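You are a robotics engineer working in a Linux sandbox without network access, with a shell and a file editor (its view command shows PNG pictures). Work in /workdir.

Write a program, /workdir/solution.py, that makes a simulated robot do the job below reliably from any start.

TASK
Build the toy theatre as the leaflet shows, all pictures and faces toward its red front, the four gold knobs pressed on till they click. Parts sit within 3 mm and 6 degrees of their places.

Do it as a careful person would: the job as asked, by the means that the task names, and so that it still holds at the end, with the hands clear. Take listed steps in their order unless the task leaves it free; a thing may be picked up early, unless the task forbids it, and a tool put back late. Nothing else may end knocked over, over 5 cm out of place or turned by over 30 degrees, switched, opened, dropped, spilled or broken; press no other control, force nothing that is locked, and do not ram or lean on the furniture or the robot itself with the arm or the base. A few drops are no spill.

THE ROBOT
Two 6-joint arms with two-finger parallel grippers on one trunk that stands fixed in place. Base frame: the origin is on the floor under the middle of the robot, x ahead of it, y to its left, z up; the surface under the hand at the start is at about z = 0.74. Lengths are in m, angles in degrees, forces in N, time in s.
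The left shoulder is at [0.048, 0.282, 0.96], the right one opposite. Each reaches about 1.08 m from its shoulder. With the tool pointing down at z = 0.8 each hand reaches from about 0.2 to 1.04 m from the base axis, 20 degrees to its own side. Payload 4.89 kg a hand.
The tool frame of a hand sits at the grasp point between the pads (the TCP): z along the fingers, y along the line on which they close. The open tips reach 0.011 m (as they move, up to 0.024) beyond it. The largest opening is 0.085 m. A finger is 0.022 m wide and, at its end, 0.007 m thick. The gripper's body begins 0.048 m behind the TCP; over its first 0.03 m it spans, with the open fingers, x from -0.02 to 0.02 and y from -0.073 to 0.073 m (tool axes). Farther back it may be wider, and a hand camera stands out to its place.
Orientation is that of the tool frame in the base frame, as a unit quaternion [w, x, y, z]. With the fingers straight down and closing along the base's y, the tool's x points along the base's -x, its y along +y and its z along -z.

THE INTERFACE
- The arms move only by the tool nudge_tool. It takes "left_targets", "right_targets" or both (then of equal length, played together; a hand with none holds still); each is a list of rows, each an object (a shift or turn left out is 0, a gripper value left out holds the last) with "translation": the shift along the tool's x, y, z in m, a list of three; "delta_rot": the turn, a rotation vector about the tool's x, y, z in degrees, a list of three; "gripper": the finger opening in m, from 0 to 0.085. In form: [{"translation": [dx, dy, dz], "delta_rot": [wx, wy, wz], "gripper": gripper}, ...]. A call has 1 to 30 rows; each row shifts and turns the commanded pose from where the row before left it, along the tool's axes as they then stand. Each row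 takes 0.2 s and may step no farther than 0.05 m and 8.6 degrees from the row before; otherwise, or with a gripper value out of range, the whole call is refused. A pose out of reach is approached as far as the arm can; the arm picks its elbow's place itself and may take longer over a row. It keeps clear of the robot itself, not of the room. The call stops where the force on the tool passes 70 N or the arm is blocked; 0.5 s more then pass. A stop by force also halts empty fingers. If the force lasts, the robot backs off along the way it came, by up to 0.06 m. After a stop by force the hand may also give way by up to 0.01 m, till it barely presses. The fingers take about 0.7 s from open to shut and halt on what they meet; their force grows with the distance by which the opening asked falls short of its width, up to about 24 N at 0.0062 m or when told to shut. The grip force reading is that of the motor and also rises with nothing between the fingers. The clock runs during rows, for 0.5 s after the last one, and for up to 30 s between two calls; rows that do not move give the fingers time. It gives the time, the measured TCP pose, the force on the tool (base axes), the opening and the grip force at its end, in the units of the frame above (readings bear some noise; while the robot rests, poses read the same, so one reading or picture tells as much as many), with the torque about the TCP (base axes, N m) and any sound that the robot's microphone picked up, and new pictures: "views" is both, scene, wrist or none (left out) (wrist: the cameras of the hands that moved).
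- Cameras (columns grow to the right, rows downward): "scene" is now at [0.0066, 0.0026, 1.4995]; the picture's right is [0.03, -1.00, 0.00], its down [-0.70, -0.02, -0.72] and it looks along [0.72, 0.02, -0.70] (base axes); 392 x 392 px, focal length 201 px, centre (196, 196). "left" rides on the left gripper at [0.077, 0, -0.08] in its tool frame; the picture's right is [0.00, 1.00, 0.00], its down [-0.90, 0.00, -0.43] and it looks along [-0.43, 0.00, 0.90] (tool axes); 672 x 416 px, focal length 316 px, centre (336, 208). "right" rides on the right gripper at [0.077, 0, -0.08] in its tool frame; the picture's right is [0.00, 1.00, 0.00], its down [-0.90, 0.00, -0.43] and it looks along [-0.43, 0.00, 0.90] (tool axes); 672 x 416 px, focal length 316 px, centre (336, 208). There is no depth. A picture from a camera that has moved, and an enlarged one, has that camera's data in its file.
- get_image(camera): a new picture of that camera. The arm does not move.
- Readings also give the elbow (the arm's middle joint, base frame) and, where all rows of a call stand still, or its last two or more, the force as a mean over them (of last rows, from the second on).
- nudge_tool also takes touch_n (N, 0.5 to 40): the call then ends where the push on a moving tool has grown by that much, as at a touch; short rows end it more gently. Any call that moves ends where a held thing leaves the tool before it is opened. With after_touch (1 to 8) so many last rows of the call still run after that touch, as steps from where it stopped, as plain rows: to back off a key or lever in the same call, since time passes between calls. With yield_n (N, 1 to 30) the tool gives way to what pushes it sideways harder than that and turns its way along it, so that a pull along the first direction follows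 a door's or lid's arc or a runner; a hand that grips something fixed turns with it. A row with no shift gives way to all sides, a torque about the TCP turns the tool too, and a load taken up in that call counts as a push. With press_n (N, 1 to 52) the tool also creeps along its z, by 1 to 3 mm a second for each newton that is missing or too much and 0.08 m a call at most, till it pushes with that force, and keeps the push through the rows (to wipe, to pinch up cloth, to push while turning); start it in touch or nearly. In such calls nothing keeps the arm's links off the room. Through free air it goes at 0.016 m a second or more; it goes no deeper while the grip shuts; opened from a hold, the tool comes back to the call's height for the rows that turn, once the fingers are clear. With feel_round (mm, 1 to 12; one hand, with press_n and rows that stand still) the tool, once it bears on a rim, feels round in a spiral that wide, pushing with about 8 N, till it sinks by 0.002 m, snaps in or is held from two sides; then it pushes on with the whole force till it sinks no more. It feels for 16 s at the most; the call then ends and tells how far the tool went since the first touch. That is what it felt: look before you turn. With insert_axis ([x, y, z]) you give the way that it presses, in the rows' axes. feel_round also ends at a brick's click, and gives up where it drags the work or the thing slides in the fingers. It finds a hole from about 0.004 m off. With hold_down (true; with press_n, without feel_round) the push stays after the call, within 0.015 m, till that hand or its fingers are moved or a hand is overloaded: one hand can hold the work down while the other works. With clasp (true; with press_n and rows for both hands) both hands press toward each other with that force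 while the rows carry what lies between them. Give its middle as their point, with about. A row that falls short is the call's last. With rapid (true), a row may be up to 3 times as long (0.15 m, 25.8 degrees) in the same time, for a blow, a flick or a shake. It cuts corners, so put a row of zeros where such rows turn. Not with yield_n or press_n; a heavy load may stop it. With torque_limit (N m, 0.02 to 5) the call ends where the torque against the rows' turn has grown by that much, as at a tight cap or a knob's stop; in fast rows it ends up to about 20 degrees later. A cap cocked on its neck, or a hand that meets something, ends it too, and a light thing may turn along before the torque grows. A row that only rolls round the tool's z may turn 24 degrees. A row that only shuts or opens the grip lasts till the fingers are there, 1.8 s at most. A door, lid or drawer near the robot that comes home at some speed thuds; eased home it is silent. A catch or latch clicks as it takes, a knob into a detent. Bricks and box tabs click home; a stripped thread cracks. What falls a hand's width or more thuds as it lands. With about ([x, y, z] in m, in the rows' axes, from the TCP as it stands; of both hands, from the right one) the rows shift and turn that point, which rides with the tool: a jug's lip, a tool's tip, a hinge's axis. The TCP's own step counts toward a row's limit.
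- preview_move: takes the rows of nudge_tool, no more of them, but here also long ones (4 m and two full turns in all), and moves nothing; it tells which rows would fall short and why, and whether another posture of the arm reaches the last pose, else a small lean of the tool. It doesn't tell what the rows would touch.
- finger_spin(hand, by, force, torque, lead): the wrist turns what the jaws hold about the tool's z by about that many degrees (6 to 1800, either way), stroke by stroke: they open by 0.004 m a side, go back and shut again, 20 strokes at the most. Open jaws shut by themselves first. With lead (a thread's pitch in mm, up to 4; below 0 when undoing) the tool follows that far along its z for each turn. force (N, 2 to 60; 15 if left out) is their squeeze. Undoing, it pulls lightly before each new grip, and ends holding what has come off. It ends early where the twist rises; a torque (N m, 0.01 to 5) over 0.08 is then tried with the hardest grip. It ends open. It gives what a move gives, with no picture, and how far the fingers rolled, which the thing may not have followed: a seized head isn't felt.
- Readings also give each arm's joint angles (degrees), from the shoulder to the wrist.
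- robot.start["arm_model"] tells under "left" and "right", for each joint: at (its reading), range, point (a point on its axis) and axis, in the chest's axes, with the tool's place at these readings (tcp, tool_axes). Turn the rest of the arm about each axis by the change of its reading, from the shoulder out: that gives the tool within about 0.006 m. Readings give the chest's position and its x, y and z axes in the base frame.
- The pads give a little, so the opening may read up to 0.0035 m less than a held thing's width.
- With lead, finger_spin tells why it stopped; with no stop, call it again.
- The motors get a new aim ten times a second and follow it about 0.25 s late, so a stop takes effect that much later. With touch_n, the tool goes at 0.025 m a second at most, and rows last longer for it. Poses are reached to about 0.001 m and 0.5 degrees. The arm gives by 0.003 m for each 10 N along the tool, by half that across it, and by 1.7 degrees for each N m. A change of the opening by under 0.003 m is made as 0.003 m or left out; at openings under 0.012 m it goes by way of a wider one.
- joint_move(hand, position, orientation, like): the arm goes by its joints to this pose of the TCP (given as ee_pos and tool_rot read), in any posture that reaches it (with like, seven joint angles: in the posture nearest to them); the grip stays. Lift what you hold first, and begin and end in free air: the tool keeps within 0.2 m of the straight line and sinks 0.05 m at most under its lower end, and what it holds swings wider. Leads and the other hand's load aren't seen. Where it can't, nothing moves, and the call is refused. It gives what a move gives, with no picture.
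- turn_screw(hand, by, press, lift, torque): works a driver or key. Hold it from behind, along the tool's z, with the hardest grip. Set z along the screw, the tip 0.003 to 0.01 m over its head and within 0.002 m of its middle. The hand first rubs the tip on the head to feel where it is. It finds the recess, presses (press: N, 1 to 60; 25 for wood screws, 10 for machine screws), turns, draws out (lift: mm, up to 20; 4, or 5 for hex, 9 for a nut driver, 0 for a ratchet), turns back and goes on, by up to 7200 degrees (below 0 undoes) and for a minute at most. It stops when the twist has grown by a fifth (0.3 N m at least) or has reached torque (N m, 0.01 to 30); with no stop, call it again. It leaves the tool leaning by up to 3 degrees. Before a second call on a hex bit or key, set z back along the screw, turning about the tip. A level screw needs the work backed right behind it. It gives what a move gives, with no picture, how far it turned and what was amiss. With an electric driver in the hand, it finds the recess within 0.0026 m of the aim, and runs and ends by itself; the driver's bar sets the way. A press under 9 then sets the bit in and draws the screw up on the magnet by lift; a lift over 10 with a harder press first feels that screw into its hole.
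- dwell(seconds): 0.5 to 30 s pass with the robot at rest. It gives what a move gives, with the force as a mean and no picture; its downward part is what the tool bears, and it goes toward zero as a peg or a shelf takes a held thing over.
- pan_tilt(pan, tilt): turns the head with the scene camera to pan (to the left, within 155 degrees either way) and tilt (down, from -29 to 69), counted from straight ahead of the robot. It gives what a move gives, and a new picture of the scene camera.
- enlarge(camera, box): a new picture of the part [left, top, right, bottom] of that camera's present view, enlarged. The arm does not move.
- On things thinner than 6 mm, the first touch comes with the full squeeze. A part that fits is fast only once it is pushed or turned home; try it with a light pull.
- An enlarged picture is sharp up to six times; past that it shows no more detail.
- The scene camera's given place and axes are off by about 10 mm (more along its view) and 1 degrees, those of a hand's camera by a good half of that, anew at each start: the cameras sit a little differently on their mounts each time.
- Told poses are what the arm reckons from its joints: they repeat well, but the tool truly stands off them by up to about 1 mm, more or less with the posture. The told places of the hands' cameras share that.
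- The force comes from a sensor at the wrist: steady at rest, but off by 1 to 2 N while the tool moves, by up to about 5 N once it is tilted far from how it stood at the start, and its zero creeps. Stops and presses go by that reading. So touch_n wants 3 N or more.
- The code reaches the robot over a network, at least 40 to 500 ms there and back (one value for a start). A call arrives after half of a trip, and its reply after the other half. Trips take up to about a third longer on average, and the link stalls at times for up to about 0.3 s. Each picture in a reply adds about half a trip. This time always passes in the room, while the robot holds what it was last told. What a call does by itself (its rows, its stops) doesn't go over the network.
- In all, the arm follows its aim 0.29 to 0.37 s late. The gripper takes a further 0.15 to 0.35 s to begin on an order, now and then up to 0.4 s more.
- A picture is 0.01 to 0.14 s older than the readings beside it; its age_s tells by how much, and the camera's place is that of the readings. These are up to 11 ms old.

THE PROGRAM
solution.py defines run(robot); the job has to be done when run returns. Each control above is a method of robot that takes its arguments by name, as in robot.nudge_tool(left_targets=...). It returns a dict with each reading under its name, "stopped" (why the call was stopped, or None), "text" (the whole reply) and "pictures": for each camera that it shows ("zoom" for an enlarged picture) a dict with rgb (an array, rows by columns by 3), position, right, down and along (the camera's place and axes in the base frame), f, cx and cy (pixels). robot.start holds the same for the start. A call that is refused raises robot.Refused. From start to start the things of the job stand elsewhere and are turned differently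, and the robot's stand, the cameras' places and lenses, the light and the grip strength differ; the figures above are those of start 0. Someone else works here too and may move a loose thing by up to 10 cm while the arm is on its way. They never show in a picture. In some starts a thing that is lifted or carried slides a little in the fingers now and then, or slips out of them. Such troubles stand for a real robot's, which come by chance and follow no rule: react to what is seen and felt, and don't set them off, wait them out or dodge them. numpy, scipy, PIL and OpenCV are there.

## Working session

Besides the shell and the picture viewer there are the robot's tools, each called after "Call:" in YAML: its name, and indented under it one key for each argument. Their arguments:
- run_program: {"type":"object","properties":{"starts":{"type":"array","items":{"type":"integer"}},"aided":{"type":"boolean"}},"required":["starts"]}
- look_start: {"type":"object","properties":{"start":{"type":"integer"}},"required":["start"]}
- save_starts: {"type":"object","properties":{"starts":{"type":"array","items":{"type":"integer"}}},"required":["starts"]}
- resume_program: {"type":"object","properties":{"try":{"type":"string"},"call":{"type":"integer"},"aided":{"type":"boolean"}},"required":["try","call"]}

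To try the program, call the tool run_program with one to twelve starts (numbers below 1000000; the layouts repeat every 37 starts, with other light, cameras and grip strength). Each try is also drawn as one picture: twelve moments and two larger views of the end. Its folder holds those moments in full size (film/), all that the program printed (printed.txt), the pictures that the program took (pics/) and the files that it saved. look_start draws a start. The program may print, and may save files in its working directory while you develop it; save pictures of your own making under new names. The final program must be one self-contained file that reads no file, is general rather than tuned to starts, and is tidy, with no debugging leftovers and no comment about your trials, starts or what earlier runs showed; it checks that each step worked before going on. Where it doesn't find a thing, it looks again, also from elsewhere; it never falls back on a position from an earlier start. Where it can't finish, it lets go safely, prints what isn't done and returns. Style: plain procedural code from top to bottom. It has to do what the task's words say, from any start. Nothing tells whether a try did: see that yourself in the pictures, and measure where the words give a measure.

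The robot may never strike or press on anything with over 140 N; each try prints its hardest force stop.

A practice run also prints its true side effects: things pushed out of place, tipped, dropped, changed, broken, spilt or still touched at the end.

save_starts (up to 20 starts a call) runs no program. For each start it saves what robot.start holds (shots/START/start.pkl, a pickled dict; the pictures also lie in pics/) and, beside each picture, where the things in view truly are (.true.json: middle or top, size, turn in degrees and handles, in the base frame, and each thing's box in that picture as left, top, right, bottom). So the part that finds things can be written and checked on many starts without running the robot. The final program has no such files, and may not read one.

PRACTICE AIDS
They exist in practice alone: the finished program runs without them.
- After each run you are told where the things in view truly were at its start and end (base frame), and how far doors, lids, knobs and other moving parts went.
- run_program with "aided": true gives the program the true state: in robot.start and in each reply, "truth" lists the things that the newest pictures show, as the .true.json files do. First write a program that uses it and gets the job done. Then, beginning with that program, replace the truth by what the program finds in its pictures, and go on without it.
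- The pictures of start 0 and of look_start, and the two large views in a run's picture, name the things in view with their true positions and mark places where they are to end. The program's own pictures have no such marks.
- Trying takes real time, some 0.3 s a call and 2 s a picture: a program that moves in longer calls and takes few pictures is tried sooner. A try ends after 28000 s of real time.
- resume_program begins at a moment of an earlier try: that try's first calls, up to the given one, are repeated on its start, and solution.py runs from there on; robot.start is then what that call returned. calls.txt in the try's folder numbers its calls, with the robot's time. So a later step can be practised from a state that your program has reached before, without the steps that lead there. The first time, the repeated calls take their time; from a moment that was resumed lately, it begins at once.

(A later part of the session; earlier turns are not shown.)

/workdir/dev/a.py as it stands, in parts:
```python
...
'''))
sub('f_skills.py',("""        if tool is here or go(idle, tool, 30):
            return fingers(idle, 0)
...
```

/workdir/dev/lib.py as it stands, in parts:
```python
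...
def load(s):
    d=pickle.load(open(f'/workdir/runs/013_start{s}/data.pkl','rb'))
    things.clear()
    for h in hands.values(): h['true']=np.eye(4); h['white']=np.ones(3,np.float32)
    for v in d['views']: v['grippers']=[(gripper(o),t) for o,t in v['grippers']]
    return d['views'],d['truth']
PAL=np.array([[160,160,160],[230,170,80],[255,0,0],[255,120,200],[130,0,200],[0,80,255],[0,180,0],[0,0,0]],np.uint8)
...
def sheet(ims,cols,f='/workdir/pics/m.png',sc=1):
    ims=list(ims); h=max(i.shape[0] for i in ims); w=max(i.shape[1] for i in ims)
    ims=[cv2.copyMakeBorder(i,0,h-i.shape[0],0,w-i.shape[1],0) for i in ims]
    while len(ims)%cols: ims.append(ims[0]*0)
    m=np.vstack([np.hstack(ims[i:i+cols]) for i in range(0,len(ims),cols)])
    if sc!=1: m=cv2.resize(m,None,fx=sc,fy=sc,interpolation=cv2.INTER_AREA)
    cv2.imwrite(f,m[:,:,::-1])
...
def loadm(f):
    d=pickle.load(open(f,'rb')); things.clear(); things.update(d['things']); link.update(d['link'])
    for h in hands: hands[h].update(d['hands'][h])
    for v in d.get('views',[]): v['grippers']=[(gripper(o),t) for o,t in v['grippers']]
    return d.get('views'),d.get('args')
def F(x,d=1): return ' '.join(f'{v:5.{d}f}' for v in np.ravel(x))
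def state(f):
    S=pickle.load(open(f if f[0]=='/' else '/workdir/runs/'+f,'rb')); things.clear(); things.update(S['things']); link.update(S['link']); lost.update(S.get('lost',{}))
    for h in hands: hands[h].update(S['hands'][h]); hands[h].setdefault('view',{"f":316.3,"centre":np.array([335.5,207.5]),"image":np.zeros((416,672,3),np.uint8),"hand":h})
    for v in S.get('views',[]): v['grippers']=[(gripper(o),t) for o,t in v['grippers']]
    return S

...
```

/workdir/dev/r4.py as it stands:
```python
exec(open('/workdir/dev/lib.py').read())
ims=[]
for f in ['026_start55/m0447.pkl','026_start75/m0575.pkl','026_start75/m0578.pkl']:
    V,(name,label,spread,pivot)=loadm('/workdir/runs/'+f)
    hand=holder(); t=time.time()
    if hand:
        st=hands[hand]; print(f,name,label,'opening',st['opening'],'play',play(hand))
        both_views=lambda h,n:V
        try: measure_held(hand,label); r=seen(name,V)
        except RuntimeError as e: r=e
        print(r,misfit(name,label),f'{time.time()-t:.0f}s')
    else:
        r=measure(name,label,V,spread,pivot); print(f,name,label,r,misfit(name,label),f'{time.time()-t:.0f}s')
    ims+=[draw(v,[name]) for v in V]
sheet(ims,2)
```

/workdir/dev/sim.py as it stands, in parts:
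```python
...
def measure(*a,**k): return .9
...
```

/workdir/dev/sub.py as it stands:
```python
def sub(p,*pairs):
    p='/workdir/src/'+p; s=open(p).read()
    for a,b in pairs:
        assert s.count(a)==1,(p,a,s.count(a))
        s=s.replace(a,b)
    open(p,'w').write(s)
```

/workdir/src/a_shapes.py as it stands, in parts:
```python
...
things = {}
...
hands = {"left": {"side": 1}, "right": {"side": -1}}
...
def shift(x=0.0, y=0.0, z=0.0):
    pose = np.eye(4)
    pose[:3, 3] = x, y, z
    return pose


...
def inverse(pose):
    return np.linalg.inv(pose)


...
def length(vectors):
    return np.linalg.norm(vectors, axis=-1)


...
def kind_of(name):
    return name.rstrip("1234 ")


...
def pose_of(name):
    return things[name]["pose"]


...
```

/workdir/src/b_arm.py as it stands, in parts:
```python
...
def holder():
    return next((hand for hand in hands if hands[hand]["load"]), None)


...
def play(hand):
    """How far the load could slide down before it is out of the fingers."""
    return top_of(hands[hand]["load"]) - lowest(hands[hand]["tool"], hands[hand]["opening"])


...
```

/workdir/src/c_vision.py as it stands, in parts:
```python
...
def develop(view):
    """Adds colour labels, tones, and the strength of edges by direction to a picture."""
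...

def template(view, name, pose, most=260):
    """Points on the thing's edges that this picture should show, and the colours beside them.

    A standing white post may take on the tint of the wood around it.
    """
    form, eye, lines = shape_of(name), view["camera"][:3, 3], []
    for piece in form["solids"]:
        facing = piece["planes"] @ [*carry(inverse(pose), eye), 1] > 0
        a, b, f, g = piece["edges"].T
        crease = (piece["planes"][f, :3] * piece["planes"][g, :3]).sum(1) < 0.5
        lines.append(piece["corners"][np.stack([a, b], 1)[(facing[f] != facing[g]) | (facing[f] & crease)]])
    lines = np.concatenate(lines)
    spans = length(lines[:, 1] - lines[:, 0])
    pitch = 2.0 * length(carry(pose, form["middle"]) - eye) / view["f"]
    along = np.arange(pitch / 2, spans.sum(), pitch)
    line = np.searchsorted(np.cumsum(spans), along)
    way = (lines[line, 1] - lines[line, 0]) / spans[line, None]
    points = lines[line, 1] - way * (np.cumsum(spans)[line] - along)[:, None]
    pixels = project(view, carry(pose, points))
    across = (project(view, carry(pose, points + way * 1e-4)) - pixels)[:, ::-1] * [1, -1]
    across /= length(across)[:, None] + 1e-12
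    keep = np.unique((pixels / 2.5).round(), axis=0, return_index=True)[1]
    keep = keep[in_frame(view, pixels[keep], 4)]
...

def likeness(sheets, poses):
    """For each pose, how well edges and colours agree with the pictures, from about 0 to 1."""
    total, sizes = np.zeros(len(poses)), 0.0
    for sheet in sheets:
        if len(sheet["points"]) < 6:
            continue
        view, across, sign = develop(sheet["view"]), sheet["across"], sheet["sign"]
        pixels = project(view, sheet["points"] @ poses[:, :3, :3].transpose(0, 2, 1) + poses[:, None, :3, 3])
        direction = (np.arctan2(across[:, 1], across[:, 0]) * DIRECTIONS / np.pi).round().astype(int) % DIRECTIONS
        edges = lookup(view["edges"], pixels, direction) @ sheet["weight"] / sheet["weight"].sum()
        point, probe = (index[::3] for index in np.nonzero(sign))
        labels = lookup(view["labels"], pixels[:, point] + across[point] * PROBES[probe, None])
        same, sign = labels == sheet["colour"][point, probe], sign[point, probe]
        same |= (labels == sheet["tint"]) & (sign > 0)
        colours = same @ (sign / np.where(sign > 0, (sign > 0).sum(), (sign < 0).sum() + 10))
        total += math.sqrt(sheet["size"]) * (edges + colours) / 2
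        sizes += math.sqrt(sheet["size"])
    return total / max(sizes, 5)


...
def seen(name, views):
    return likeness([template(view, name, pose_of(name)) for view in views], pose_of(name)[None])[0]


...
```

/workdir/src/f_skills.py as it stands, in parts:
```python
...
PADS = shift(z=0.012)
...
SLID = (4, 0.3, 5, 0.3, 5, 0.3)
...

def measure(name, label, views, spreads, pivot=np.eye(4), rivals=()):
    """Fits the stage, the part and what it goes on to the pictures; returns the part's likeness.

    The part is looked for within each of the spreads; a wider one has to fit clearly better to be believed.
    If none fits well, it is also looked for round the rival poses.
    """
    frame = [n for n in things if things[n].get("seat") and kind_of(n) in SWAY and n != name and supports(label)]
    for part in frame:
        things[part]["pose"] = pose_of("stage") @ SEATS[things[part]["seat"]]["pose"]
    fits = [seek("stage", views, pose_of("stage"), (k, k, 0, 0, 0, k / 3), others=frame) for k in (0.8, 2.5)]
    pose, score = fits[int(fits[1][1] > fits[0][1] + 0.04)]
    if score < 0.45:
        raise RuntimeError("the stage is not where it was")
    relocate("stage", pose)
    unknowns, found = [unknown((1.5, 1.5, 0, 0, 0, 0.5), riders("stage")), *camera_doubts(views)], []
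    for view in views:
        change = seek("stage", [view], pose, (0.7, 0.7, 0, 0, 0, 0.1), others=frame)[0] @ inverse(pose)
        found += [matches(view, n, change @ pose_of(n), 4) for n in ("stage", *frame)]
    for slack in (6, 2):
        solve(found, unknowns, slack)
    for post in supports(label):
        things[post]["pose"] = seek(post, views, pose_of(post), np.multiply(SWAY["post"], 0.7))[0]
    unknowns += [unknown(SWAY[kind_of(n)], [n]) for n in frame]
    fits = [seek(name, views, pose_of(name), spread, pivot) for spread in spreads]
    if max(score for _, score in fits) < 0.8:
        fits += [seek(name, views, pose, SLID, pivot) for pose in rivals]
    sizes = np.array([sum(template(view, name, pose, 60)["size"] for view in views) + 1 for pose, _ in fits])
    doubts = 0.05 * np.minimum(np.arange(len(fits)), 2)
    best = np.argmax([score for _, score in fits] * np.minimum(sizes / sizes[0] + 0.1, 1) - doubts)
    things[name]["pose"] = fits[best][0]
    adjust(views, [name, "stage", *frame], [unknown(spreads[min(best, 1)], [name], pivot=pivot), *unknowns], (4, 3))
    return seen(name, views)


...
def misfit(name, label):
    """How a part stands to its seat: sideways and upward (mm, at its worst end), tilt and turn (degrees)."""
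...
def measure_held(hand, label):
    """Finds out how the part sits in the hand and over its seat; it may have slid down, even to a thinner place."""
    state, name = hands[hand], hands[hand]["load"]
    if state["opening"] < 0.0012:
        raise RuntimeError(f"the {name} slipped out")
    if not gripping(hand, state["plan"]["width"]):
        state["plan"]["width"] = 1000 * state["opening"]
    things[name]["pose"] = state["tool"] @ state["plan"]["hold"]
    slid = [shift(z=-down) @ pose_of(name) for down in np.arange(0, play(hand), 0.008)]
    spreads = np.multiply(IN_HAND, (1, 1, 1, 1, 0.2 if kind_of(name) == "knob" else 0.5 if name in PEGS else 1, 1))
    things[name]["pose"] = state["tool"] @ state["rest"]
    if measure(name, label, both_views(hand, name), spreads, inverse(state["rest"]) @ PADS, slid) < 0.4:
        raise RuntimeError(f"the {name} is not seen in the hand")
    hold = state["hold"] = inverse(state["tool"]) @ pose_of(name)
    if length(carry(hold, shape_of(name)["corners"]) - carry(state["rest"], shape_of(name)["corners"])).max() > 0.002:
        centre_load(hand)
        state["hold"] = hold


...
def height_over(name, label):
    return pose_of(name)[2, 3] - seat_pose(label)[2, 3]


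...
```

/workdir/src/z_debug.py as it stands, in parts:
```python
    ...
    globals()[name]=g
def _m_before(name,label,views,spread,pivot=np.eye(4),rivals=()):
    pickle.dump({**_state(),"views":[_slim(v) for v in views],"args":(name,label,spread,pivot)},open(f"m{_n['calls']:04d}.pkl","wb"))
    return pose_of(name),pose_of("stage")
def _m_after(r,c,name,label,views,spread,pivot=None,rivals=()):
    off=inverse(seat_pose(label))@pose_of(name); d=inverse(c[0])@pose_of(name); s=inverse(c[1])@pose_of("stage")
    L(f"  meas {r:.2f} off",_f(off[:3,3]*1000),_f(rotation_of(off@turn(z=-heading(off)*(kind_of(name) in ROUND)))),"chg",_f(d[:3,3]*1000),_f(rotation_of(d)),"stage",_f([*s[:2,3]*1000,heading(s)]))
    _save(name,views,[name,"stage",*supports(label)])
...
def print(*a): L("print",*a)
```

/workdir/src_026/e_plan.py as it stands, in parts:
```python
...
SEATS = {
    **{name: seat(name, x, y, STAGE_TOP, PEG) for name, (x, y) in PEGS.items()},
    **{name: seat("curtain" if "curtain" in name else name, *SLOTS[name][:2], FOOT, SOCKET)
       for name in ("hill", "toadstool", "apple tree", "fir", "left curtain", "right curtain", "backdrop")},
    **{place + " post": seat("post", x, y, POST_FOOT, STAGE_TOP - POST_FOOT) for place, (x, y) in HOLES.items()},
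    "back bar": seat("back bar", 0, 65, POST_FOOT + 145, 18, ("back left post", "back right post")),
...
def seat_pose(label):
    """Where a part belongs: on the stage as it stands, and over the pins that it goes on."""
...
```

```bash
cd /workdir/dev
cat > r5.py <<'E'
exec(open('/workdir/dev/lib.py').read())
_seek=seek
def seek(name,views,pose,spread,*a,**k):
    r=_seek(name,views,pose,spread,*a,**k)
    if name==holder_name:
        off=inverse(seat_pose(label))@r[0]
        print('  ',F(spread),'|',F(off[:3,3]*1000),f'{r[1]:.2f}',[ (round(template(v,name,r[0],60)['size']),round(likeness([template(v,name,r[0],120)],r[0][None])[0],2)) for v in views])
    return r
ims=[]
for f in sys.argv[1:]:
    V,(name,label,spread,pivot)=loadm('/workdir/runs/'+f); holder_name=name
    hand=holder(); t=time.time()
    both_views=lambda h,n:V
    print(f,F((inverse(seat_pose(label))@pose_of(name))[:3,3]*1000))
    measure_held(hand,label); print(seen(name,V),misfit(name,label))
    ims+=[np.hstack([PAL[develop(v)['labels']] for v in V])]
sheet(ims,1)
E
python3 r5.py 026_start75/m0578.pkl 026_start75/m0575.pkl
```

```text
026_start75/m0578.pkl   0.8  -0.2  -0.4
     0.6   0.3   0.6   0.3   0.5   0.3 |  -0.3   0.4   0.6 0.61 [(153, np.float64(0.61)), (190, np.float64(0.64))]
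     3.0   0.3   3.0   0.3   2.5   0.3 |  -0.9   0.1   0.8 0.61 [(130, np.float64(0.57)), (190, np.float64(0.67))]
     9.0   0.3   9.0   0.3   9.0   0.3 |  -1.8  -1.2 -23.0 0.78 [(126, np.float64(0.78)), (197, np.float64(0.66))]
     4.0   0.3   5.0   0.3   5.0   0.3 |  -2.6  -0.5   4.6 0.66 [(127, np.float64(0.6)), (180, np.float64(0.64))]
     4.0   0.3   5.0   0.3   5.0   0.3 |  -1.6  -0.5 -21.3 0.78 [(120, np.float64(0.8)), (198, np.float64(0.66))]
     4.0   0.3   5.0   0.3   5.0   0.3 |  -0.2  -0.2 -19.8 0.70 [(126, np.float64(0.78)), (193, np.float64(0.68))]
     4.0   0.3   5.0   0.3   5.0   0.3 |  -1.9  -0.8 -21.4 0.78 [(129, np.float64(0.83)), (192, np.float64(0.69))]
     4.0   0.3   5.0   0.3   5.0   0.3 |  -0.7   0.0 -27.1 0.69 [(123, np.float64(0.66)), (207, np.float64(0.63))]
     4.0   0.3   5.0   0.3   5.0   0.3 |  -2.6  -0.5 -48.4 0.51 [(77, np.float64(0.53)), (216, np.float64(0.52))]
0.6625231104144739 (np.float64(0.35853990394806406), np.float64(-23.271873466753302), 0.4678854821431326, 0)
026_start75/m0575.pkl   0.4   0.1  21.7
     0.6   0.3   0.6   0.3   0.5   0.3 |  -0.7   0.1  22.7 0.80 [(164, np.float64(0.71)), (248, np.float64(0.73))]
     3.0   0.3   3.0   0.3   2.5   0.3 |  -0.6   0.1  23.3 0.75 [(171, np.float64(0.75)), (245, np.float64(0.76))]
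     9.0   0.3   9.0   0.3   9.0   0.3 |  -0.3   0.1  23.1 0.76 [(160, np.float64(0.69)), (247, np.float64(0.75))]
     4.0   0.3   5.0   0.3   5.0   0.3 |  -0.8   0.1  22.9 0.78 [(161, np.float64(0.73)), (246, np.float64(0.8))]
     4.0   0.3   5.0   0.3   5.0   0.3 |  -0.3   0.2   1.1 0.78 [(159, np.float64(0.79)), (245, np.float64(0.72))]
     4.0   0.3   5.0   0.3   5.0   0.3 |  -6.8  -1.8   0.2 0.73 [(153, np.float64(0.79)), (229, np.float64(0.62))]
     4.0   0.3   5.0   0.3   5.0   0.3 |  -1.0  -0.6   0.6 0.77 [(142, np.float64(0.82)), (236, np.float64(0.73))]
     4.0   0.3   5.0   0.3   5.0   0.3 | -13.5  -3.2  -3.6 0.68 [(155, np.float64(0.78)), (234, np.float64(0.69))]
     4.0   0.3   5.0   0.3   5.0   0.3 |  -9.6  -1.8 -10.9 0.62 [(147, np.float64(0.53)), (258, np.float64(0.66))]
0.709303213513885 (np.float64(0.3640143935159009), np.float64(22.59446727596004), 0.4188938433077339, 0)
```

```bash
cd /workdir/dev
cat > sl.py <<'E'
"""sl.py n : replays held measurements, as they were and with the belief put higher (a slid part)"""
exec(open('/workdir/dev/lib.py').read())
files=sorted(glob.glob('/workdir/runs/026_start*/m*.pkl')+glob.glob('/workdir/runs/022_start*/m*.pkl'))
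rng=np.random.default_rng(int(sys.argv[2])); rng.shuffle(files); only=sys.argv[3:] ; res={}; n=0
for f in files:
    V,(name,label,spread,pivot)=loadm(f); hand=holder()
    if not hand or hands[hand]['load']!=name or only and kind_of(name) not in only or 'start55' in f: continue
    both_views=lambda h,n:V
    before=pose_of(name); high=height_over(name,label)>SEATS[label]['depth']-.001
    measure(name,label,V,spread[:2],pivot); ref=inverse(pose_of('stage'))@pose_of(name)
    for up in (0,)+((rng.choice([.007,.012,.018,.025]),) if high else ()):
        V,_=loadm(f); st=hands[hand]
        if up>play(hand)-.004: continue
        for d,k in ((st,'rest'),(st,'hold'),(st['plan'],'hold')): d[k]=inverse(st['tool'])@shift(z=up)@st['tool']@d[k]
        things[name]['pose']=st['tool']@st['hold']
        try: measure_held(hand,label); e=length((inverse(pose_of('stage'))@pose_of(name)-ref)[:3,3])*1000
        except RuntimeError: e=99
        res.setdefault((kind_of(name),'slid' if up else 'high' if high else 'in'),[]).append(e)
        if e>2.5: print(f[14:],name,'up',up,'high',high,f'err {e:.1f}',F((inverse(pose_of('stage'))@pose_of(name)-ref)[:3,3]*1000),flush=True)
    n+=1
    if n>=int(sys.argv[1]): break
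for k in sorted(res): print(k,len(res[k]),'bad',sum(e>2.5 for e in res[k]),end='; ')
E
timeout 570 python3 sl.py 170 0; cat s1.txt | wc -l
```

```text
022_start19/m0512.pkl post 3 up 0.018 high True err 16.7  -0.6  -0.6  16.7
026_start76/m0651.pkl post 4 up 0.012 high True err 10.9   0.1   0.2  10.9
022_start15/m0472.pkl post 1 up 0.025 high True err 24.2   0.1  -0.3  24.2
026_start75/m0575.pkl post 1 up 0.025 high True err 24.6   0.1   0.3  24.6
022_start11/m0472.pkl backdrop up 0.025 high True err 24.4   0.2  -0.7  24.4
022_start4/m0267.pkl toadstool up 0.018 high True err 18.3   3.5   0.1  18.0
026_start77/m0618.pkl post 3 up 0.018 high True err 17.1   0.0  -0.0  17.1
022_start17/m0564.pkl post 4 up 0.025 high True err 23.8  -0.1   0.4  23.8
026_start76/m0736.pkl post 1 up 0.018 high True err 17.8   0.0   0.1  17.8
022_start8/m0436.pkl post 1 up 0.018 high True err 18.0  -0.3  -0.3  18.0
022_start10/m0556.pkl post 2 up 0.018 high True err 17.6   0.0   0.3  17.6
022_start5/m0483.pkl post 1 up 0.012 high True err 12.3  -0.8   0.6  12.2
022_start8/m0143.pkl wizard up 0.025 high True err 41.3   0.2   6.1  40.9
022_start17/m0498.pkl post 1 up 0.007 high True err 7.7   0.2   0.3   7.7
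022_start19/m0479.pkl post 4 up 0.007 high True err 6.2  -0.5  -0.0   6.2
022_start15/m0499.pkl post 2 up 0.012 high True err 11.1   0.0  -0.2  11.1
022_start4/m0456.pkl post 1 up 0.025 high True err 24.9  -0.8   0.5  24.8
022_start11/m0531.pkl post 4 up 0.007 high True err 6.3   0.3  -0.1   6.3
022_start11/m0504.pkl post 1 up 0.018 high True err 17.0  -0.1  -0.1  17.0
026_start56/m0477.pkl post 4 up 0.007 high True err 6.8  -0.5  -0.4   6.8
026_start77/m0728.pkl post 1 up 0.025 high True err 23.7  -0.4   0.3  23.7
022_start8/m0465.pkl post 4 up 0.012 high True err 11.9  -0.2  -0.1  11.9
026_start75/m0717.pkl post 2 up 0.025 high True err 24.8   0.0   0.4  24.8
022_start15/m0502.pkl post 2 up 0.007 high True err 6.2   0.0  -0.2   6.2
('apple tree', 'high') 8 bad 0; ('apple tree', 'in') 3 bad 0; ('apple tree', 'slid') 8 bad 0; ('back bar', 'high') 3 bad 0; ('back bar', 'in') 2 bad 0; ('backdrop', 'high') 8 bad 0; ('backdrop', 'in') 4 bad 0; ('backdrop', 'slid') 8 bad 1; ('curtain', 'high') 8 bad 0; ('curtain', 'in') 6 bad 0; ('curtain', 'slid') 7 bad 0; ('fir', 'high') 7 bad 0; ('fir', 'in') 8 bad 0; ('fir', 'slid') 7 bad 0; ('gable', 'high') 5 bad 0; ('gable', 'in') 3 bad 0; ('gable', 'slid') 5 bad 0; ('green doll', 'high') 5 bad 0; ('green doll', 'in') 5 bad 0; ('green doll', 'slid') 5 bad 0; ('hill', 'high') 3 bad 0; ('hill', 'in') 3 bad 0; ('hill', 'slid') 3 bad 0; ('knob', 'high') 18 bad 0; ('knob', 'in') 10 bad 0; ('knob', 'slid') 7 bad 0; ('post', 'high') 26 bad 0; ('post', 'in') 10 bad 0; ('post', 'slid') 26 bad 21; ('queen', 'high') 6 bad 0; ('queen', 'in') 2 bad 0; ('queen', 'slid') 6 bad 0; ('toadstool', 'high') 7 bad 0; ('toadstool', 'in') 4 bad 0; ('toadstool', 'slid') 5 bad 1; ('wizard', 'high') 5 bad 0; ('wizard', 'in') 1 bad 0; ('wizard', 'slid') 5 bad 1;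 34
```

```bash
cd /workdir/dev
python3 - <<'E'
exec(open('/workdir/dev/sub.py').read())
sub('c_vision.py',('''def template(view, name, pose, most=260):
    """Points on the thing's edges that this picture should show, and the colours beside them.

    A standing white post may take on the tint of the wood around it.
    """''','''def template(view, name, pose, most=260, steepest=2.0):
    """Points on the thing's edges that this picture should show, and the colours beside them.

    Edges that rise more steeply than that in the thing are left out.
    A standing white post may take on the tint of the wood around it.
    """'''),
('''    lines = np.concatenate(lines)
    spans = length(lines[:, 1] - lines[:, 0])
''','''    lines = np.concatenate(lines)
    lines = lines[np.abs(lines[:, 1, 2] - lines[:, 0, 2]) < steepest * length(lines[:, 1] - lines[:, 0])]
    spans = length(lines[:, 1] - lines[:, 0])
'''))
E
cat > sl2.py <<'E'
exec(open('/workdir/dev/lib.py').read())
files=sorted(glob.glob('/workdir/runs/026_start*/m*.pkl')+glob.glob('/workdir/runs/022_start*/m*.pkl'))
rng=np.random.default_rng(0); rng.shuffle(files); n=0
for f in files:
    V,(name,label,spread,pivot)=loadm(f); hand=holder()
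    if not hand or kind_of(name)!='post' or 'start55' in f or height_over(name,label)<.02: continue
    measure(name,label,V,spread[:2],pivot); P=pose_of(name); zs=np.arange(-25,26,1.)
    S=[];
    for z in zs:
        p=shift(z=z/1000)@P; T=[template(v,name,p,100,.7) for v in V]
        S.append([likeness([t],p[None])[0] for t in T]+[likeness(T,p[None])[0]])
    S=np.array(S); near=np.abs(zs)<=2
    print(f[14:],f'h{height_over(name,label)*1000:.0f}',[round(template(v,name,P,100,.7)['size']) for v in V],' | '.join(f'{S[near,k].max():.2f} {S[np.abs(zs)>3,k].max():.2f}@{zs[np.abs(zs)>3][S[np.abs(zs)>3,k].argmax()]:.0f}' for k in range(3)),flush=True)
    n+=1
    if n>=40: break
E
timeout 570 python3 sl2.py
```

```text
022_start19/m0512.pkl h23 [34, 23] 0.72 0.63@7 | 0.95 0.44@4 | 0.84 0.59@-25
026_start76/m0651.pkl h23 [49, 20] 0.86 0.69@4 | 0.84 0.45@4 | 0.89 0.61@4
022_start15/m0472.pkl h23 [45, 19] 0.89 0.75@4 | 0.84 0.37@4 | 0.92 0.64@-4
026_start75/m0575.pkl h23 [43, 26] 0.58 0.66@-22 | 0.81 0.64@25 | 0.68 0.66@-22
026_start77/m0618.pkl h24 [39, 21] 0.86 0.65@4 | 0.89 0.58@22 | 0.91 0.58@24
022_start17/m0564.pkl h23 [44, 25] 0.66 0.54@20 | 0.98 0.49@15 | 0.80 0.51@22
026_start76/m0733.pkl h49 [37, 20] 0.76 0.62@4 | 0.80 0.79@-6 | 0.82 0.61@21
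022_start10/m0528.pkl h23 [45, 25] 0.88 0.69@4 | 0.99 0.98@-4 | 0.92 0.74@-4
026_start76/m0736.pkl h23 [37, 22] 0.72 0.57@4 | 0.90 0.60@23 | 0.82 0.62@23
022_start8/m0436.pkl h23 [50, 22] 0.62 0.63@-21 | 0.92 0.63@22 | 0.77 0.63@-21
022_start10/m0556.pkl h23 [39, 21] 0.77 0.56@7 | 0.90 0.66@4 | 0.86 0.63@23
022_start5/m0483.pkl h23 [41, 15] 0.69 0.64@23 | 0.79 0.63@5 | 0.76 0.63@22
022_start17/m0498.pkl h47 [43, 6] 0.58 0.68@22 | 0.36 0.31@8 | 0.62 0.68@22
022_start19/m0479.pkl h49 [42, 13] 0.79 0.56@6 | 0.66 0.57@-16 | 0.83 0.55@4
022_start15/m0499.pkl h51 [33, 21] 0.39 0.48@-21 | 0.88 0.74@-17 | 0.64 0.57@20
026_start53/m0950.pkl h23 [49, 27] 0.88 0.72@-4 | 0.98 0.78@-4 | 0.93 0.75@-4
022_start4/m0488.pkl h49 [43, 21] 0.88 0.63@11 | 0.86 0.74@-15 | 0.90 0.55@-15
022_start4/m0456.pkl h23 [40, 4] 0.55 0.63@-22 | 0.00 0.44@15 | 0.55 0.63@-22
022_start11/m0531.pkl h49 [44, 14] 0.87 0.69@7 | 0.66 0.62@8 | 0.88 0.65@4
022_start11/m0504.pkl h49 [40, 23] 0.85 0.62@6 | 0.76 0.81@-8 | 0.83 0.64@24
026_start56/m0477.pkl h49 [40, 22] 0.84 0.67@4 | 0.86 0.64@-4 | 0.88 0.63@-4
022_start8/m0496.pkl h49 [45, 22] 0.84 0.66@4 | 0.94 0.61@-19 | 0.91 0.60@-4
026_start77/m0728.pkl h49 [36, 22] 0.57 0.58@20 | 0.91 0.75@-13 | 0.74 0.69@23
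022_start8/m0465.pkl h23 [48, 12] 0.61 0.59@-22 | 0.64 0.41@16 | 0.71 0.59@-22
026_start75/m0717.pkl h23 [37, 23] 0.87 0.66@4 | 0.95 0.57@23 | 0.93 0.68@25
022_start15/m0502.pkl h23 [33, 22] 0.40 0.45@-21 | 0.88 0.67@12 | 0.64 0.60@17
022_start19/m0445.pkl h46 [45, 21] 0.51 0.66@-22 | 0.90 0.75@-12 | 0.70 0.66@-25
022_start17/m0590.pkl h49 [46, 20] 0.71 0.66@12 | 0.84 0.76@-15 | 0.80 0.59@-15
022_start15/m0468.pkl h49 [46, 20] 0.84 0.72@4 | 0.86 0.59@23 | 0.89 0.59@-21
022_start19/m0483.pkl h23 [46, 8] 0.76 0.59@5 | 0.52 0.45@25 | 0.81 0.58@5
026_start77/m0584.pkl h49 [38, 22] 0.72 0.56@4 | 0.89 0.77@-9 | 0.82 0.62@4
026_start53/m0975.pkl h46 [36, 31] 0.73 0.60@24 | 0.99 0.72@-25 | 0.86 0.60@-24
022_start5/m0548.pkl h24 [40, 27] 0.76 0.62@14 | 0.99 0.50@5 | 0.87 0.51@14
022_start17/m0503.pkl h23 [42, 0] 0.59 0.58@-22 | 0.00 0.00@-25 | 0.59 0.58@-22
022_start4/m0520.pkl h48 [42, 28] 0.80 0.63@5 | 1.00 0.74@-18 | 0.89 0.60@-18
026_start56/m0508.pkl h48 [42, 25] 0.83 0.65@5 | 1.00 0.68@-18 | 0.90 0.61@-18
022_start19/m0541.pkl h23 [37, 21] 0.89 0.72@4 | 0.90 0.48@4 | 0.93 0.63@4
022_start17/m0535.pkl h23 [44, 22] 0.79 0.69@4 | 0.90 0.57@25 | 0.86 0.62@4
022_start10/m0460.pkl h51 [47, 24] 0.89 0.65@4 | 0.98 0.64@-18 | 0.93 0.59@-18
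022_start5/m0544.pkl h51 [43, 27] 0.81 0.61@15 | 1.00 0.73@-19 | 0.89 0.60@-20
```

```bash
cd /workdir/dev
python3 - <<'E'
exec(open('/workdir/dev/sub.py').read())
sub('f_skills.py',('''def measure(name, label, views, spreads, pivot=np.eye(4), rivals=()):
    """Fits the stage, the part and what it goes on to the pictures; returns the part's likeness.

    The part is looked for within each of the spreads; a wider one has to fit clearly better to be believed.
    If none fits well, it is also looked for round the rival poses.
    """
''','''def fit_part(name, label, views, pose, spread, pivot, scan):
    """A pose near this one, with its worth. Its height is scanned by the edges that run across the part.

    A part cannot be lower than its seat, nor below the seat's rim unless it is in line with it.
    """
    pose, score = seek(name, views, pose, spread, pivot)
    poses = np.array([shift(z=up) @ pose for up in np.linspace(-scan, scan, 17)])
    ends = likeness([template(view, name, pose, 100, 0.7) for view in views], poses)
    off = (inverse(seat_pose(label)) @ poses[ends.argmax()])[:3, 3]
    possible = off[2] > SEATS[label]["depth"] - 0.003 or off[2] > -0.004 and length(off[:2]) < 0.004
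    return poses[ends.argmax()], (score + ends.max()) / 2 - 0.2 * (not possible)


def measure(name, label, views, spreads, pivot=np.eye(4), slides=()):
    """Fits the stage, the part and what it goes on to the pictures; returns the part's likeness.

    The part is looked for within each of the spreads; a wider one has to fit clearly better to be believed.
    If none fits well, it is also looked for lower down, by each of the slides.
    """
'''),
('''    fits = [seek(name, views, pose_of(name), spread, pivot) for spread in spreads]
    if max(score for _, score in fits) < 0.8:
        fits += [seek(name, views, pose, SLID, pivot) for pose in rivals]
''','''    fits = [fit_part(name, label, views, pose_of(name), spread, pivot, 0.0005) for spread in spreads]
    if fits[0][1] < 0.85:
        fits += [fit_part(name, label, views, shift(z=-down) @ pose_of(name), SLID, pivot, 0.006) for down in slides]
'''),
('''    slid = [shift(z=-down) @ pose_of(name) for down in np.arange(0, play(hand), 0.008)]
''','''    slides = np.arange(0, play(hand), 0.007)
'''),
('''spreads, inverse(state["rest"]) @ PADS, slid) < 0.4''','''spreads, inverse(state["rest"]) @ PADS, slides) < 0.4'''),
('''    things[name]["pose"] = state["tool"] @ state["plan"]["hold"]
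    slides''','''    things[name]["pose"] = state["tool"] @ state["plan"]["hold"]
    slides'''),
)
E
grep -n "def measure_held" -A 20 ../src/f_skills.py; cat s1.txt | awk '{print $1,$2,$3,$NF}' | tail -3
```

```text
209:def measure_held(hand, label):
210-    """Finds out how the part sits in the hand and over its seat; it may have slid down, even to a thinner place."""
211-    state, name = hands[hand], hands[hand]["load"]
212-    if state["opening"] < 0.0012:
213-        raise RuntimeError(f"the {name} slipped out")
214-    if not gripping(hand, state["plan"]["width"]):
215-        state["plan"]["width"] = 1000 * state["opening"]
216-    things[name]["pose"] = state["tool"] @ state["plan"]["hold"]
217-    slides = np.arange(0, play(hand), 0.007)
218-    spreads = np.multiply(IN_HAND, (1, 1, 1, 1, 0.2 if kind_of(name) == "knob" else 0.5 if name in PEGS else 1, 1))
219-    things[name]["pose"] = state["tool"] @ state["rest"]
220-    if measure(name, label, both_views(hand, name), spreads, inverse(state["rest"]) @ PADS, slides) < 0.4:
221-        raise RuntimeError(f"the {name} is not seen in the hand")
222-    hold = state["hold"] = inverse(state["tool"]) @ pose_of(name)
223-    if length(carry(hold, shape_of(name)["corners"]) - carry(state["rest"], shape_of(name)["corners"])).max() > 0.002:
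224-        centre_load(hand)
225-        state["hold"] = hold
226-
227-
228-def sinks_freely(hand, depth):
229-    """Lowers the load, and backs off if it touches something."""
35 knob 1 11s
36 hill on 4s
37 toadstool on 7s
```

```bash
cd /workdir/dev
python3 - <<'E'
exec(open('/workdir/dev/sub.py').read())
sub('f_skills.py',('''    things[name]["pose"] = state["tool"] @ state["plan"]["hold"]
    slides = np.arange(0, play(hand), 0.007)
''',''),
('''    things[name]["pose"] = state["tool"] @ state["rest"]
    if measure(''','''    things[name]["pose"] = state["tool"] @ state["rest"]
    slides = np.arange((pose_of(name) - state["tool"] @ state["plan"]["hold"])[2, 3], play(hand), 0.007)
    if measure('''))
E
sed -i 's/measure(name,label,V,spread\[:2\],pivot); ref/measure(name,label,V,spread[:1],pivot); ref/' sl.py
timeout 570 python3 sl.py 170 0; wc -l s1.txt
```

```text
026_start75/m0575.pkl post 1 up 0.025 high True err 24.4   0.2   0.3  24.4
022_start15/m0499.pkl post 2 up 0.012 high True err 11.0   0.0  -0.1  11.0
022_start4/m0456.pkl post 1 up 0 high True err 21.8   0.0  -0.3 -21.8
022_start4/m0456.pkl post 1 up 0.025 high True err 24.4  -0.5   0.3  24.4
026_start77/m0728.pkl post 1 up 0.025 high True err 24.8  -0.3   0.3  24.8
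('apple tree', 'high') 8 bad 0; ('apple tree', 'in') 3 bad 0; ('apple tree', 'slid') 8 bad 0; ('back bar', 'high') 3 bad 0; ('back bar', 'in') 2 bad 0; ('backdrop', 'high') 8 bad 0; ('backdrop', 'in') 4 bad 0; ('backdrop', 'slid') 8 bad 0; ('curtain', 'high') 8 bad 0; ('curtain', 'in') 6 bad 0; ('curtain', 'slid') 7 bad 0; ('fir', 'high') 7 bad 0; ('fir', 'in') 8 bad 0; ('fir', 'slid') 7 bad 0; ('gable', 'high') 5 bad 0; ('gable', 'in') 3 bad 0; ('gable', 'slid') 5 bad 0; ('green doll', 'high') 5 bad 0; ('green doll', 'in') 5 bad 0; ('green doll', 'slid') 5 bad 0; ('hill', 'high') 3 bad 0; ('hill', 'in') 3 bad 0; ('hill', 'slid') 3 bad 0; ('knob', 'high') 18 bad 0; ('knob', 'in') 10 bad 0; ('knob', 'slid') 7 bad 0; ('post', 'high') 26 bad 1; ('post', 'in') 10 bad 0; ('post', 'slid') 26 bad 4; ('queen', 'high') 6 bad 0; ('queen', 'in') 2 bad 0; ('queen', 'slid') 6 bad 0; ('toadstool', 'high') 7 bad 0; ('toadstool', 'in') 4 bad 0; ('toadstool', 'slid') 5 bad 0; ('wizard', 'high') 5 bad 0; ('wizard', 'in') 1 bad 0; ('wizard', 'slid') 5 bad 0; 66 s1.txt
```

```bash
cd /workdir/dev
cat > sl3.py <<'E'
exec(open('/workdir/dev/lib.py').read())
files=sorted(glob.glob('/workdir/runs/026_start*/m*.pkl')+glob.glob('/workdir/runs/022_start*/m*.pkl')); R=[]
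def parts(T,poses):
    a=likeness(T,poses); b=likeness([{**t,'colour':t['colour']*0+99,'tint':-1} for t in T],poses)*2
    return a,b
for f in files:
    d=pickle.load(open(f,'rb'))
    if kind_of(d['args'][0])!='post' or 'start55' in f: continue
    V,(name,label,spread,pivot)=loadm(f); hand=holder()
    if not hand or height_over(name,label)<.02: continue
    measure(name,label,V,spread[:1],pivot); P=pose_of(name); row=[]
    for z in np.arange(-28,29,4):
        p,s=seek(name,V,shift(z=z/1000)@P,(.6,.3,.6,.3,.5,.3),pivot)
        poses=np.array([shift(z=u)@p for u in np.linspace(-.002,.002,9)])
        T=[template(v,name,p,100,.7) for v in V]; A=[template(v,name,p,120) for v in V]
        row.append([z,s,parts(A,p[None])[1][0],*[x.max() for x in parts(T,poses)],*[parts([t],poses)[1].max() for t in T],*[t['size'] for t in T]])
    R.append((f,height_over(name,label),np.array(row)))
    pickle.dump(R,open('sl3.pkl','wb'))
E
timeout 575 python3 sl3.py; python3 - <<'E'
import pickle,numpy as np
R=pickle.load(open('/workdir/dev/sl3.pkl','rb')); print(len(R))
rules={'all':lambda r:r[:,1],'now':lambda r:(r[:,1]+r[:,3])/2,'ends':lambda r:r[:,3],'endsE':lambda r:r[:,4],'allE+endsE':lambda r:(r[:,2]+r[:,4])/2,'all+endsE':lambda r:(r[:,1]+r[:,4])/2}
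for k,g in rules.items():
    down=np.array([g(r)[r[:,0]<-5].max()-g(r)[7] for _,h,r in R]); up=np.concatenate([g(r)[7]-g(r)[r[:,0]>7] for _,h,r in R if h>.03])
    print(k,'false margins',np.sort(down)[::-1][:6].round(2),'true margin pct 5,10,25,50',np.percentile(up,[5,10,25,50]).round(2),'detected',(up>down.max()+.03).mean().round(2))
E
```

```text
124
all false margins [0.06 0.05 0.05 0.05 0.05 0.04] true margin pct 5,10,25,50 [-0.02  0.01  0.05  0.08] detected 0.44
now false margins [ 0.08  0.02  0.01 -0.   -0.03 -0.03] true margin pct 5,10,25,50 [0.05 0.11 0.15 0.21] detected 0.89
ends false margins [ 0.13 -0.01 -0.02 -0.03 -0.03 -0.04] true margin pct 5,10,25,50 [0.12 0.19 0.25 0.34] detected 0.92
endsE false margins [-0.09 -0.1  -0.11 -0.13 -0.14 -0.15] true margin pct 5,10,25,50 [0.47 0.5  0.55 0.61] detected 1.0
allE+endsE false margins [-0.08 -0.09 -0.09 -0.13 -0.13 -0.14] true margin pct 5,10,25,50 [0.28 0.3  0.34 0.38] detected 1.0
all+endsE false margins [-0.06 -0.08 -0.08 -0.11 -0.12 -0.12] true margin pct 5,10,25,50 [0.23 0.27 0.31 0.35] detected 1.0
```

```bash
cd /workdir/dev
python3 - <<'E'
exec(open('/workdir/dev/sub.py').read())
sub('c_vision.py',('def likeness(sheets, poses):','def likeness(sheets, poses, by_colour=0.5):'),
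('''total += math.sqrt(sheet["size"]) * (edges + colours) / 2''','''total += math.sqrt(sheet["size"]) * (edges + by_colour * (colours - edges))'''))
sub('f_skills.py',('''100, 0.7) for view in views], poses)''','''100, 0.7) for view in views], poses, 0)'''),('if fits[0][1] < 0.85:','if fits[0][1] < 0.82:'))
E
timeout 575 python3 sl.py 330 1; python3 r5.py 026_start75/m0578.pkl 026_start55/m0447.pkl | grep -v '|'; wc -l s1.txt
```

```text
026_start77/m0264.pkl hill up 0.018 high True err 2.6  -2.6  -0.4  -0.2
022_start11/m0413.pkl curtain 1 up 0.025 high True err 3.2   3.2  -0.3   0.1
022_start4/m0241.pkl hill up 0 high False err 2.7  -0.9  -0.4   2.5
026_start51/m0075.pkl green doll up 0.025 high True err 10.5   1.1  -4.2   9.6
026_start56/m0266.pkl toadstool up 0 high True err 20.6   0.2   0.1 -20.6
026_start56/m0266.pkl toadstool up 0.018 high True err 20.6   0.3   0.0 -20.6
022_start17/m0361.pkl curtain 2 up 0 high True err 6.5  -0.0  -0.1  -6.5
022_start17/m0361.pkl curtain 2 up 0.012 high True err 6.5  -0.1  -0.1  -6.5
022_start10/m0340.pkl fir up 0 high True err 3.7   0.3  -0.1  -3.7
022_start10/m0340.pkl fir up 0.007 high True err 3.7   0.3  -0.2  -3.7
('apple tree', 'high') 13 bad 0; ('apple tree', 'in') 6 bad 0; ('apple tree', 'slid') 13 bad 0; ('back bar', 'high') 10 bad 0; ('back bar', 'in') 9 bad 0; ('backdrop', 'high') 12 bad 0; ('backdrop', 'in') 8 bad 0; ('backdrop', 'slid') 12 bad 0; ('curtain', 'high') 10 bad 1; ('curtain', 'in') 12 bad 0; ('curtain', 'slid') 10 bad 2; ('fir', 'high') 12 bad 1; ('fir', 'in') 3 bad 0; ('fir', 'slid') 12 bad 1; ('gable', 'high') 12 bad 0; ('gable', 'in') 3 bad 0; ('gable', 'slid') 12 bad 0; ('green doll', 'high') 9 bad 0; ('green doll', 'in') 7 bad 0; ('green doll', 'slid') 9 bad 1; ('hill', 'high') 5 bad 0; ('hill', 'in')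 5 bad 1; ('hill', 'slid') 5 bad 1; ('knob', 'high') 41 bad 0; ('knob', 'in') 21 bad 0; ('knob', 'slid') 11 bad 0; ('post', 'high') 56 bad 0; ('post', 'in') 20 bad 0; ('post', 'slid') 56 bad 0; ('queen', 'high') 12 bad 0; ('queen', 'in') 7 bad 0; ('queen', 'slid') 12 bad 0; ('toadstool', 'high') 18 bad 1; ('toadstool', 'in') 5 bad 0; ('toadstool', 'slid') 13 bad 1; ('wizard', 'high') 8 bad 0; ('wizard', 'in') 6 bad 0; ('wizard', 'slid') 8 bad 0; 026_start75/m0578.pkl   0.8  -0.2  -0.4
0.589994305100634 (np.float64(0.3260565125883277), np.float64(0.7111577880190012), 0.27866832619022097, 0)
026_start55/m0447.pkl  -0.0  -0.3  41.4
0.8828993602519261 (np.float64(0.7845797883027528), np.float64(18.832696392350396), 0.5920700359296154, 0.12981231962436368)
100 s1.txt
```

```bash
cd /workdir/dev
sed -i "s#^for f in \[.*#for f in sys.argv[1:]:#" r4.py; python3 r4.py 026_start56/m0266.pkl 022_start17/m0361.pkl 022_start10/m0340.pkl; grep -E "^\[(26[0-9]|27[0-9]) " ../runs/026_start56/log.txt | cut -c1-170; grep -E "LOOP|NONE" s1.txt; grep -c pass s1.txt; awk '{print $NF}' s1.txt | sort -n | tail -3
```

```text
026_start56/m0266.pkl toadstool toadstool opening 0.0041 play 0.028952122008696457
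0.8026716835272927 (np.float64(1.1640102302157784), np.float64(22.90039608293467), 0.8698484271687168, 0.01785927783413399) 1s
022_start17/m0361.pkl curtain 2 left curtain opening 0.0041 play 0.03241547295195757
0.9592655981018637 (np.float64(1.1099327355613633), np.float64(37.815943378679414), 0.569494302728798, 0.2002996797990022) 1s
022_start10/m0340.pkl fir fir opening 0.0041 play 0.041016610790197916
0.8678460068168818 (np.float64(2.219067702675834), np.float64(36.94489782138964), 0.8524104466079735, 0.0642034549375694) 1s
[260 412 34]    carry low point [104.0, 104.0, 54.0]
[266 417 35]   meas 0.81 off [-0.9, -0.8, 22.6] [0.2, -0.9, -0.1] chg [-1.5, 0.0, -20.0] [0.2, -0.8, -0.0] stage [0.1, -0.0, 0.1]
[269 419 36]   meas 0.80 off [0.2, 0.2, 17.5] [-0.0, 0.1, -0.3] chg [0.1, -0.4, 0.1] [-0.0, -0.1, -0.1] stage [-0.1, -0.1, -0.0]
[272 424 36]   meas 0.82 off [0.0, 0.1, 0.1] [-0.3, 0.2, 0.0] chg [0.1, -0.7, 0.0] [-0.3, 0.1, 0.0] stage [0.0, 0.1, -0.0]
[272 424 37]   let go
[277 430 37]   meas 0.84 off [-0.3, -0.2, -0.1] [0.3, 0.0, 0.2] chg [-0.2, -0.2, -0.1] [0.3, 0.0, 0.1] stage [0.1, 0.1, 0.0]
[277 430 37] == apple tree
[277 430 37]  plan apple tree left lean 0 worth 0.95 w 4
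34 backdrop on rack  0.92  0.28 rake3 rake3 rake3 rake3 LOOP 94s
66 backdrop on rack  0.95  0.32 rake10 rake6 rake3 rake3 LOOP 75s
77 backdrop on rack  0.87  0.30 rake3 rake3 rake3 rake3 LOOP 130s
70
130s
135s
186s
```

View /workdir/pics/m.png

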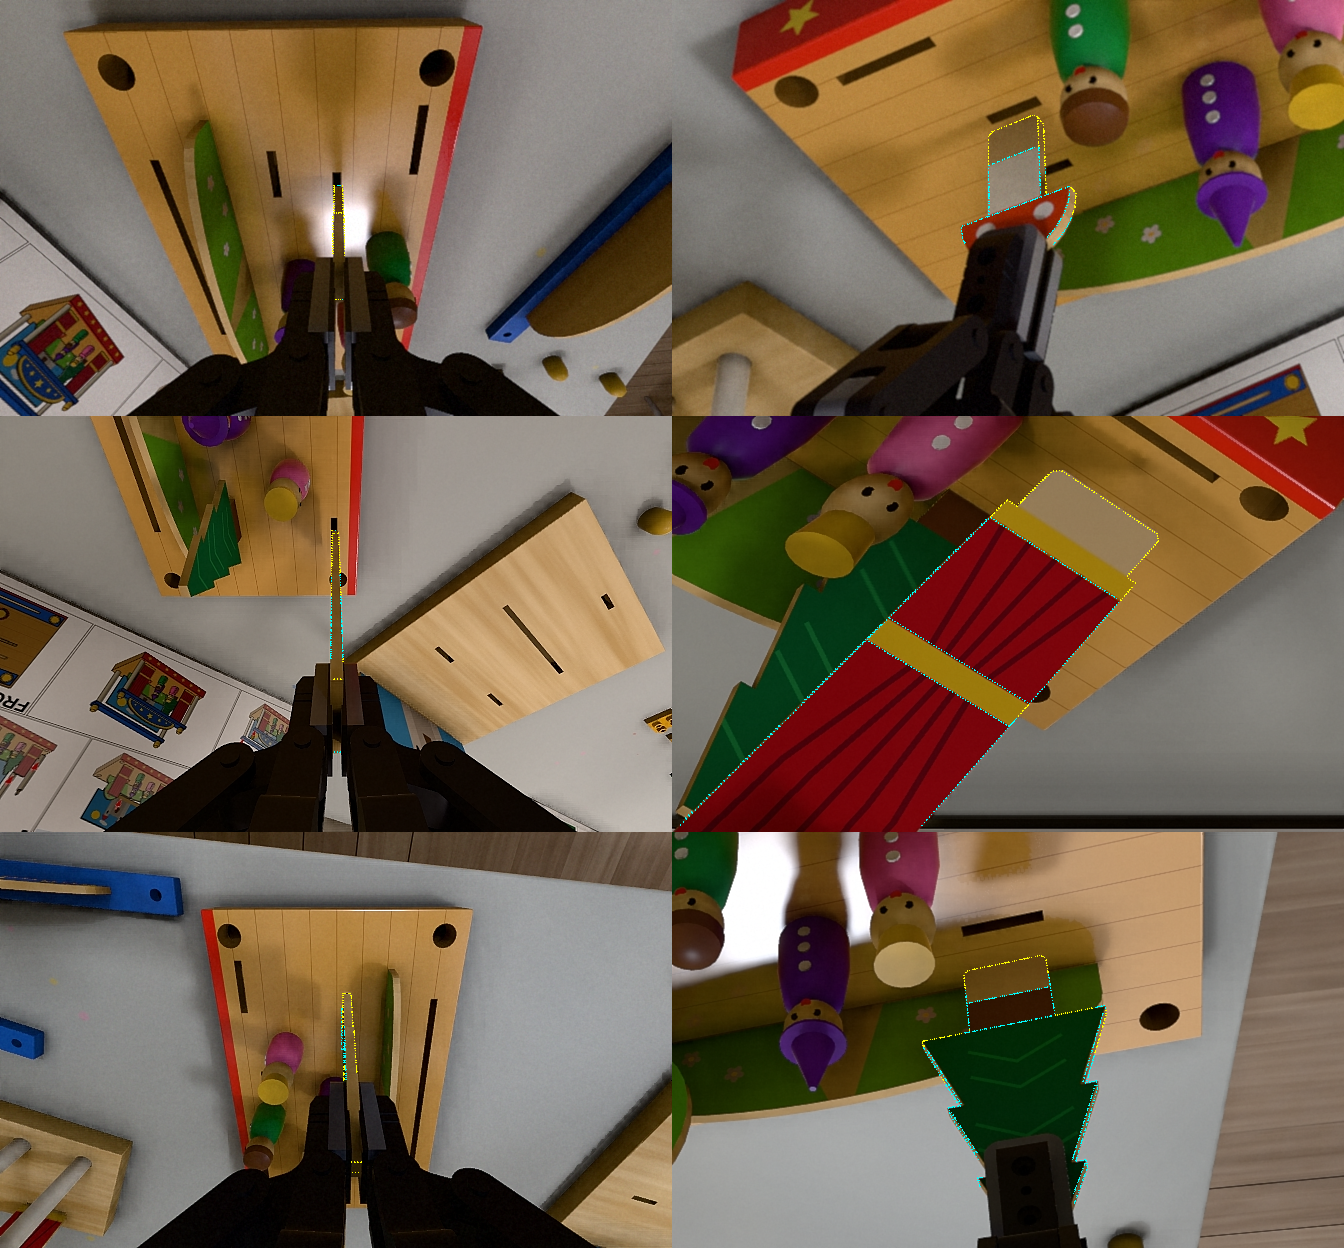

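```bash
cd /workdir; sed -i 's/pivot=np.eye(4),rivals=()/pivot=np.eye(4),slides=()/; s/pivot=None,rivals=()/pivot=None,slides=()/' src/z_debug.py; python3 build.py; rm -rf src_027; cp -r src src_027; pgrep -a python | head; df -h /workdir | tail -1
```

```text
2892 lines
/dev/vda        252G   21G   62G  25% /
```

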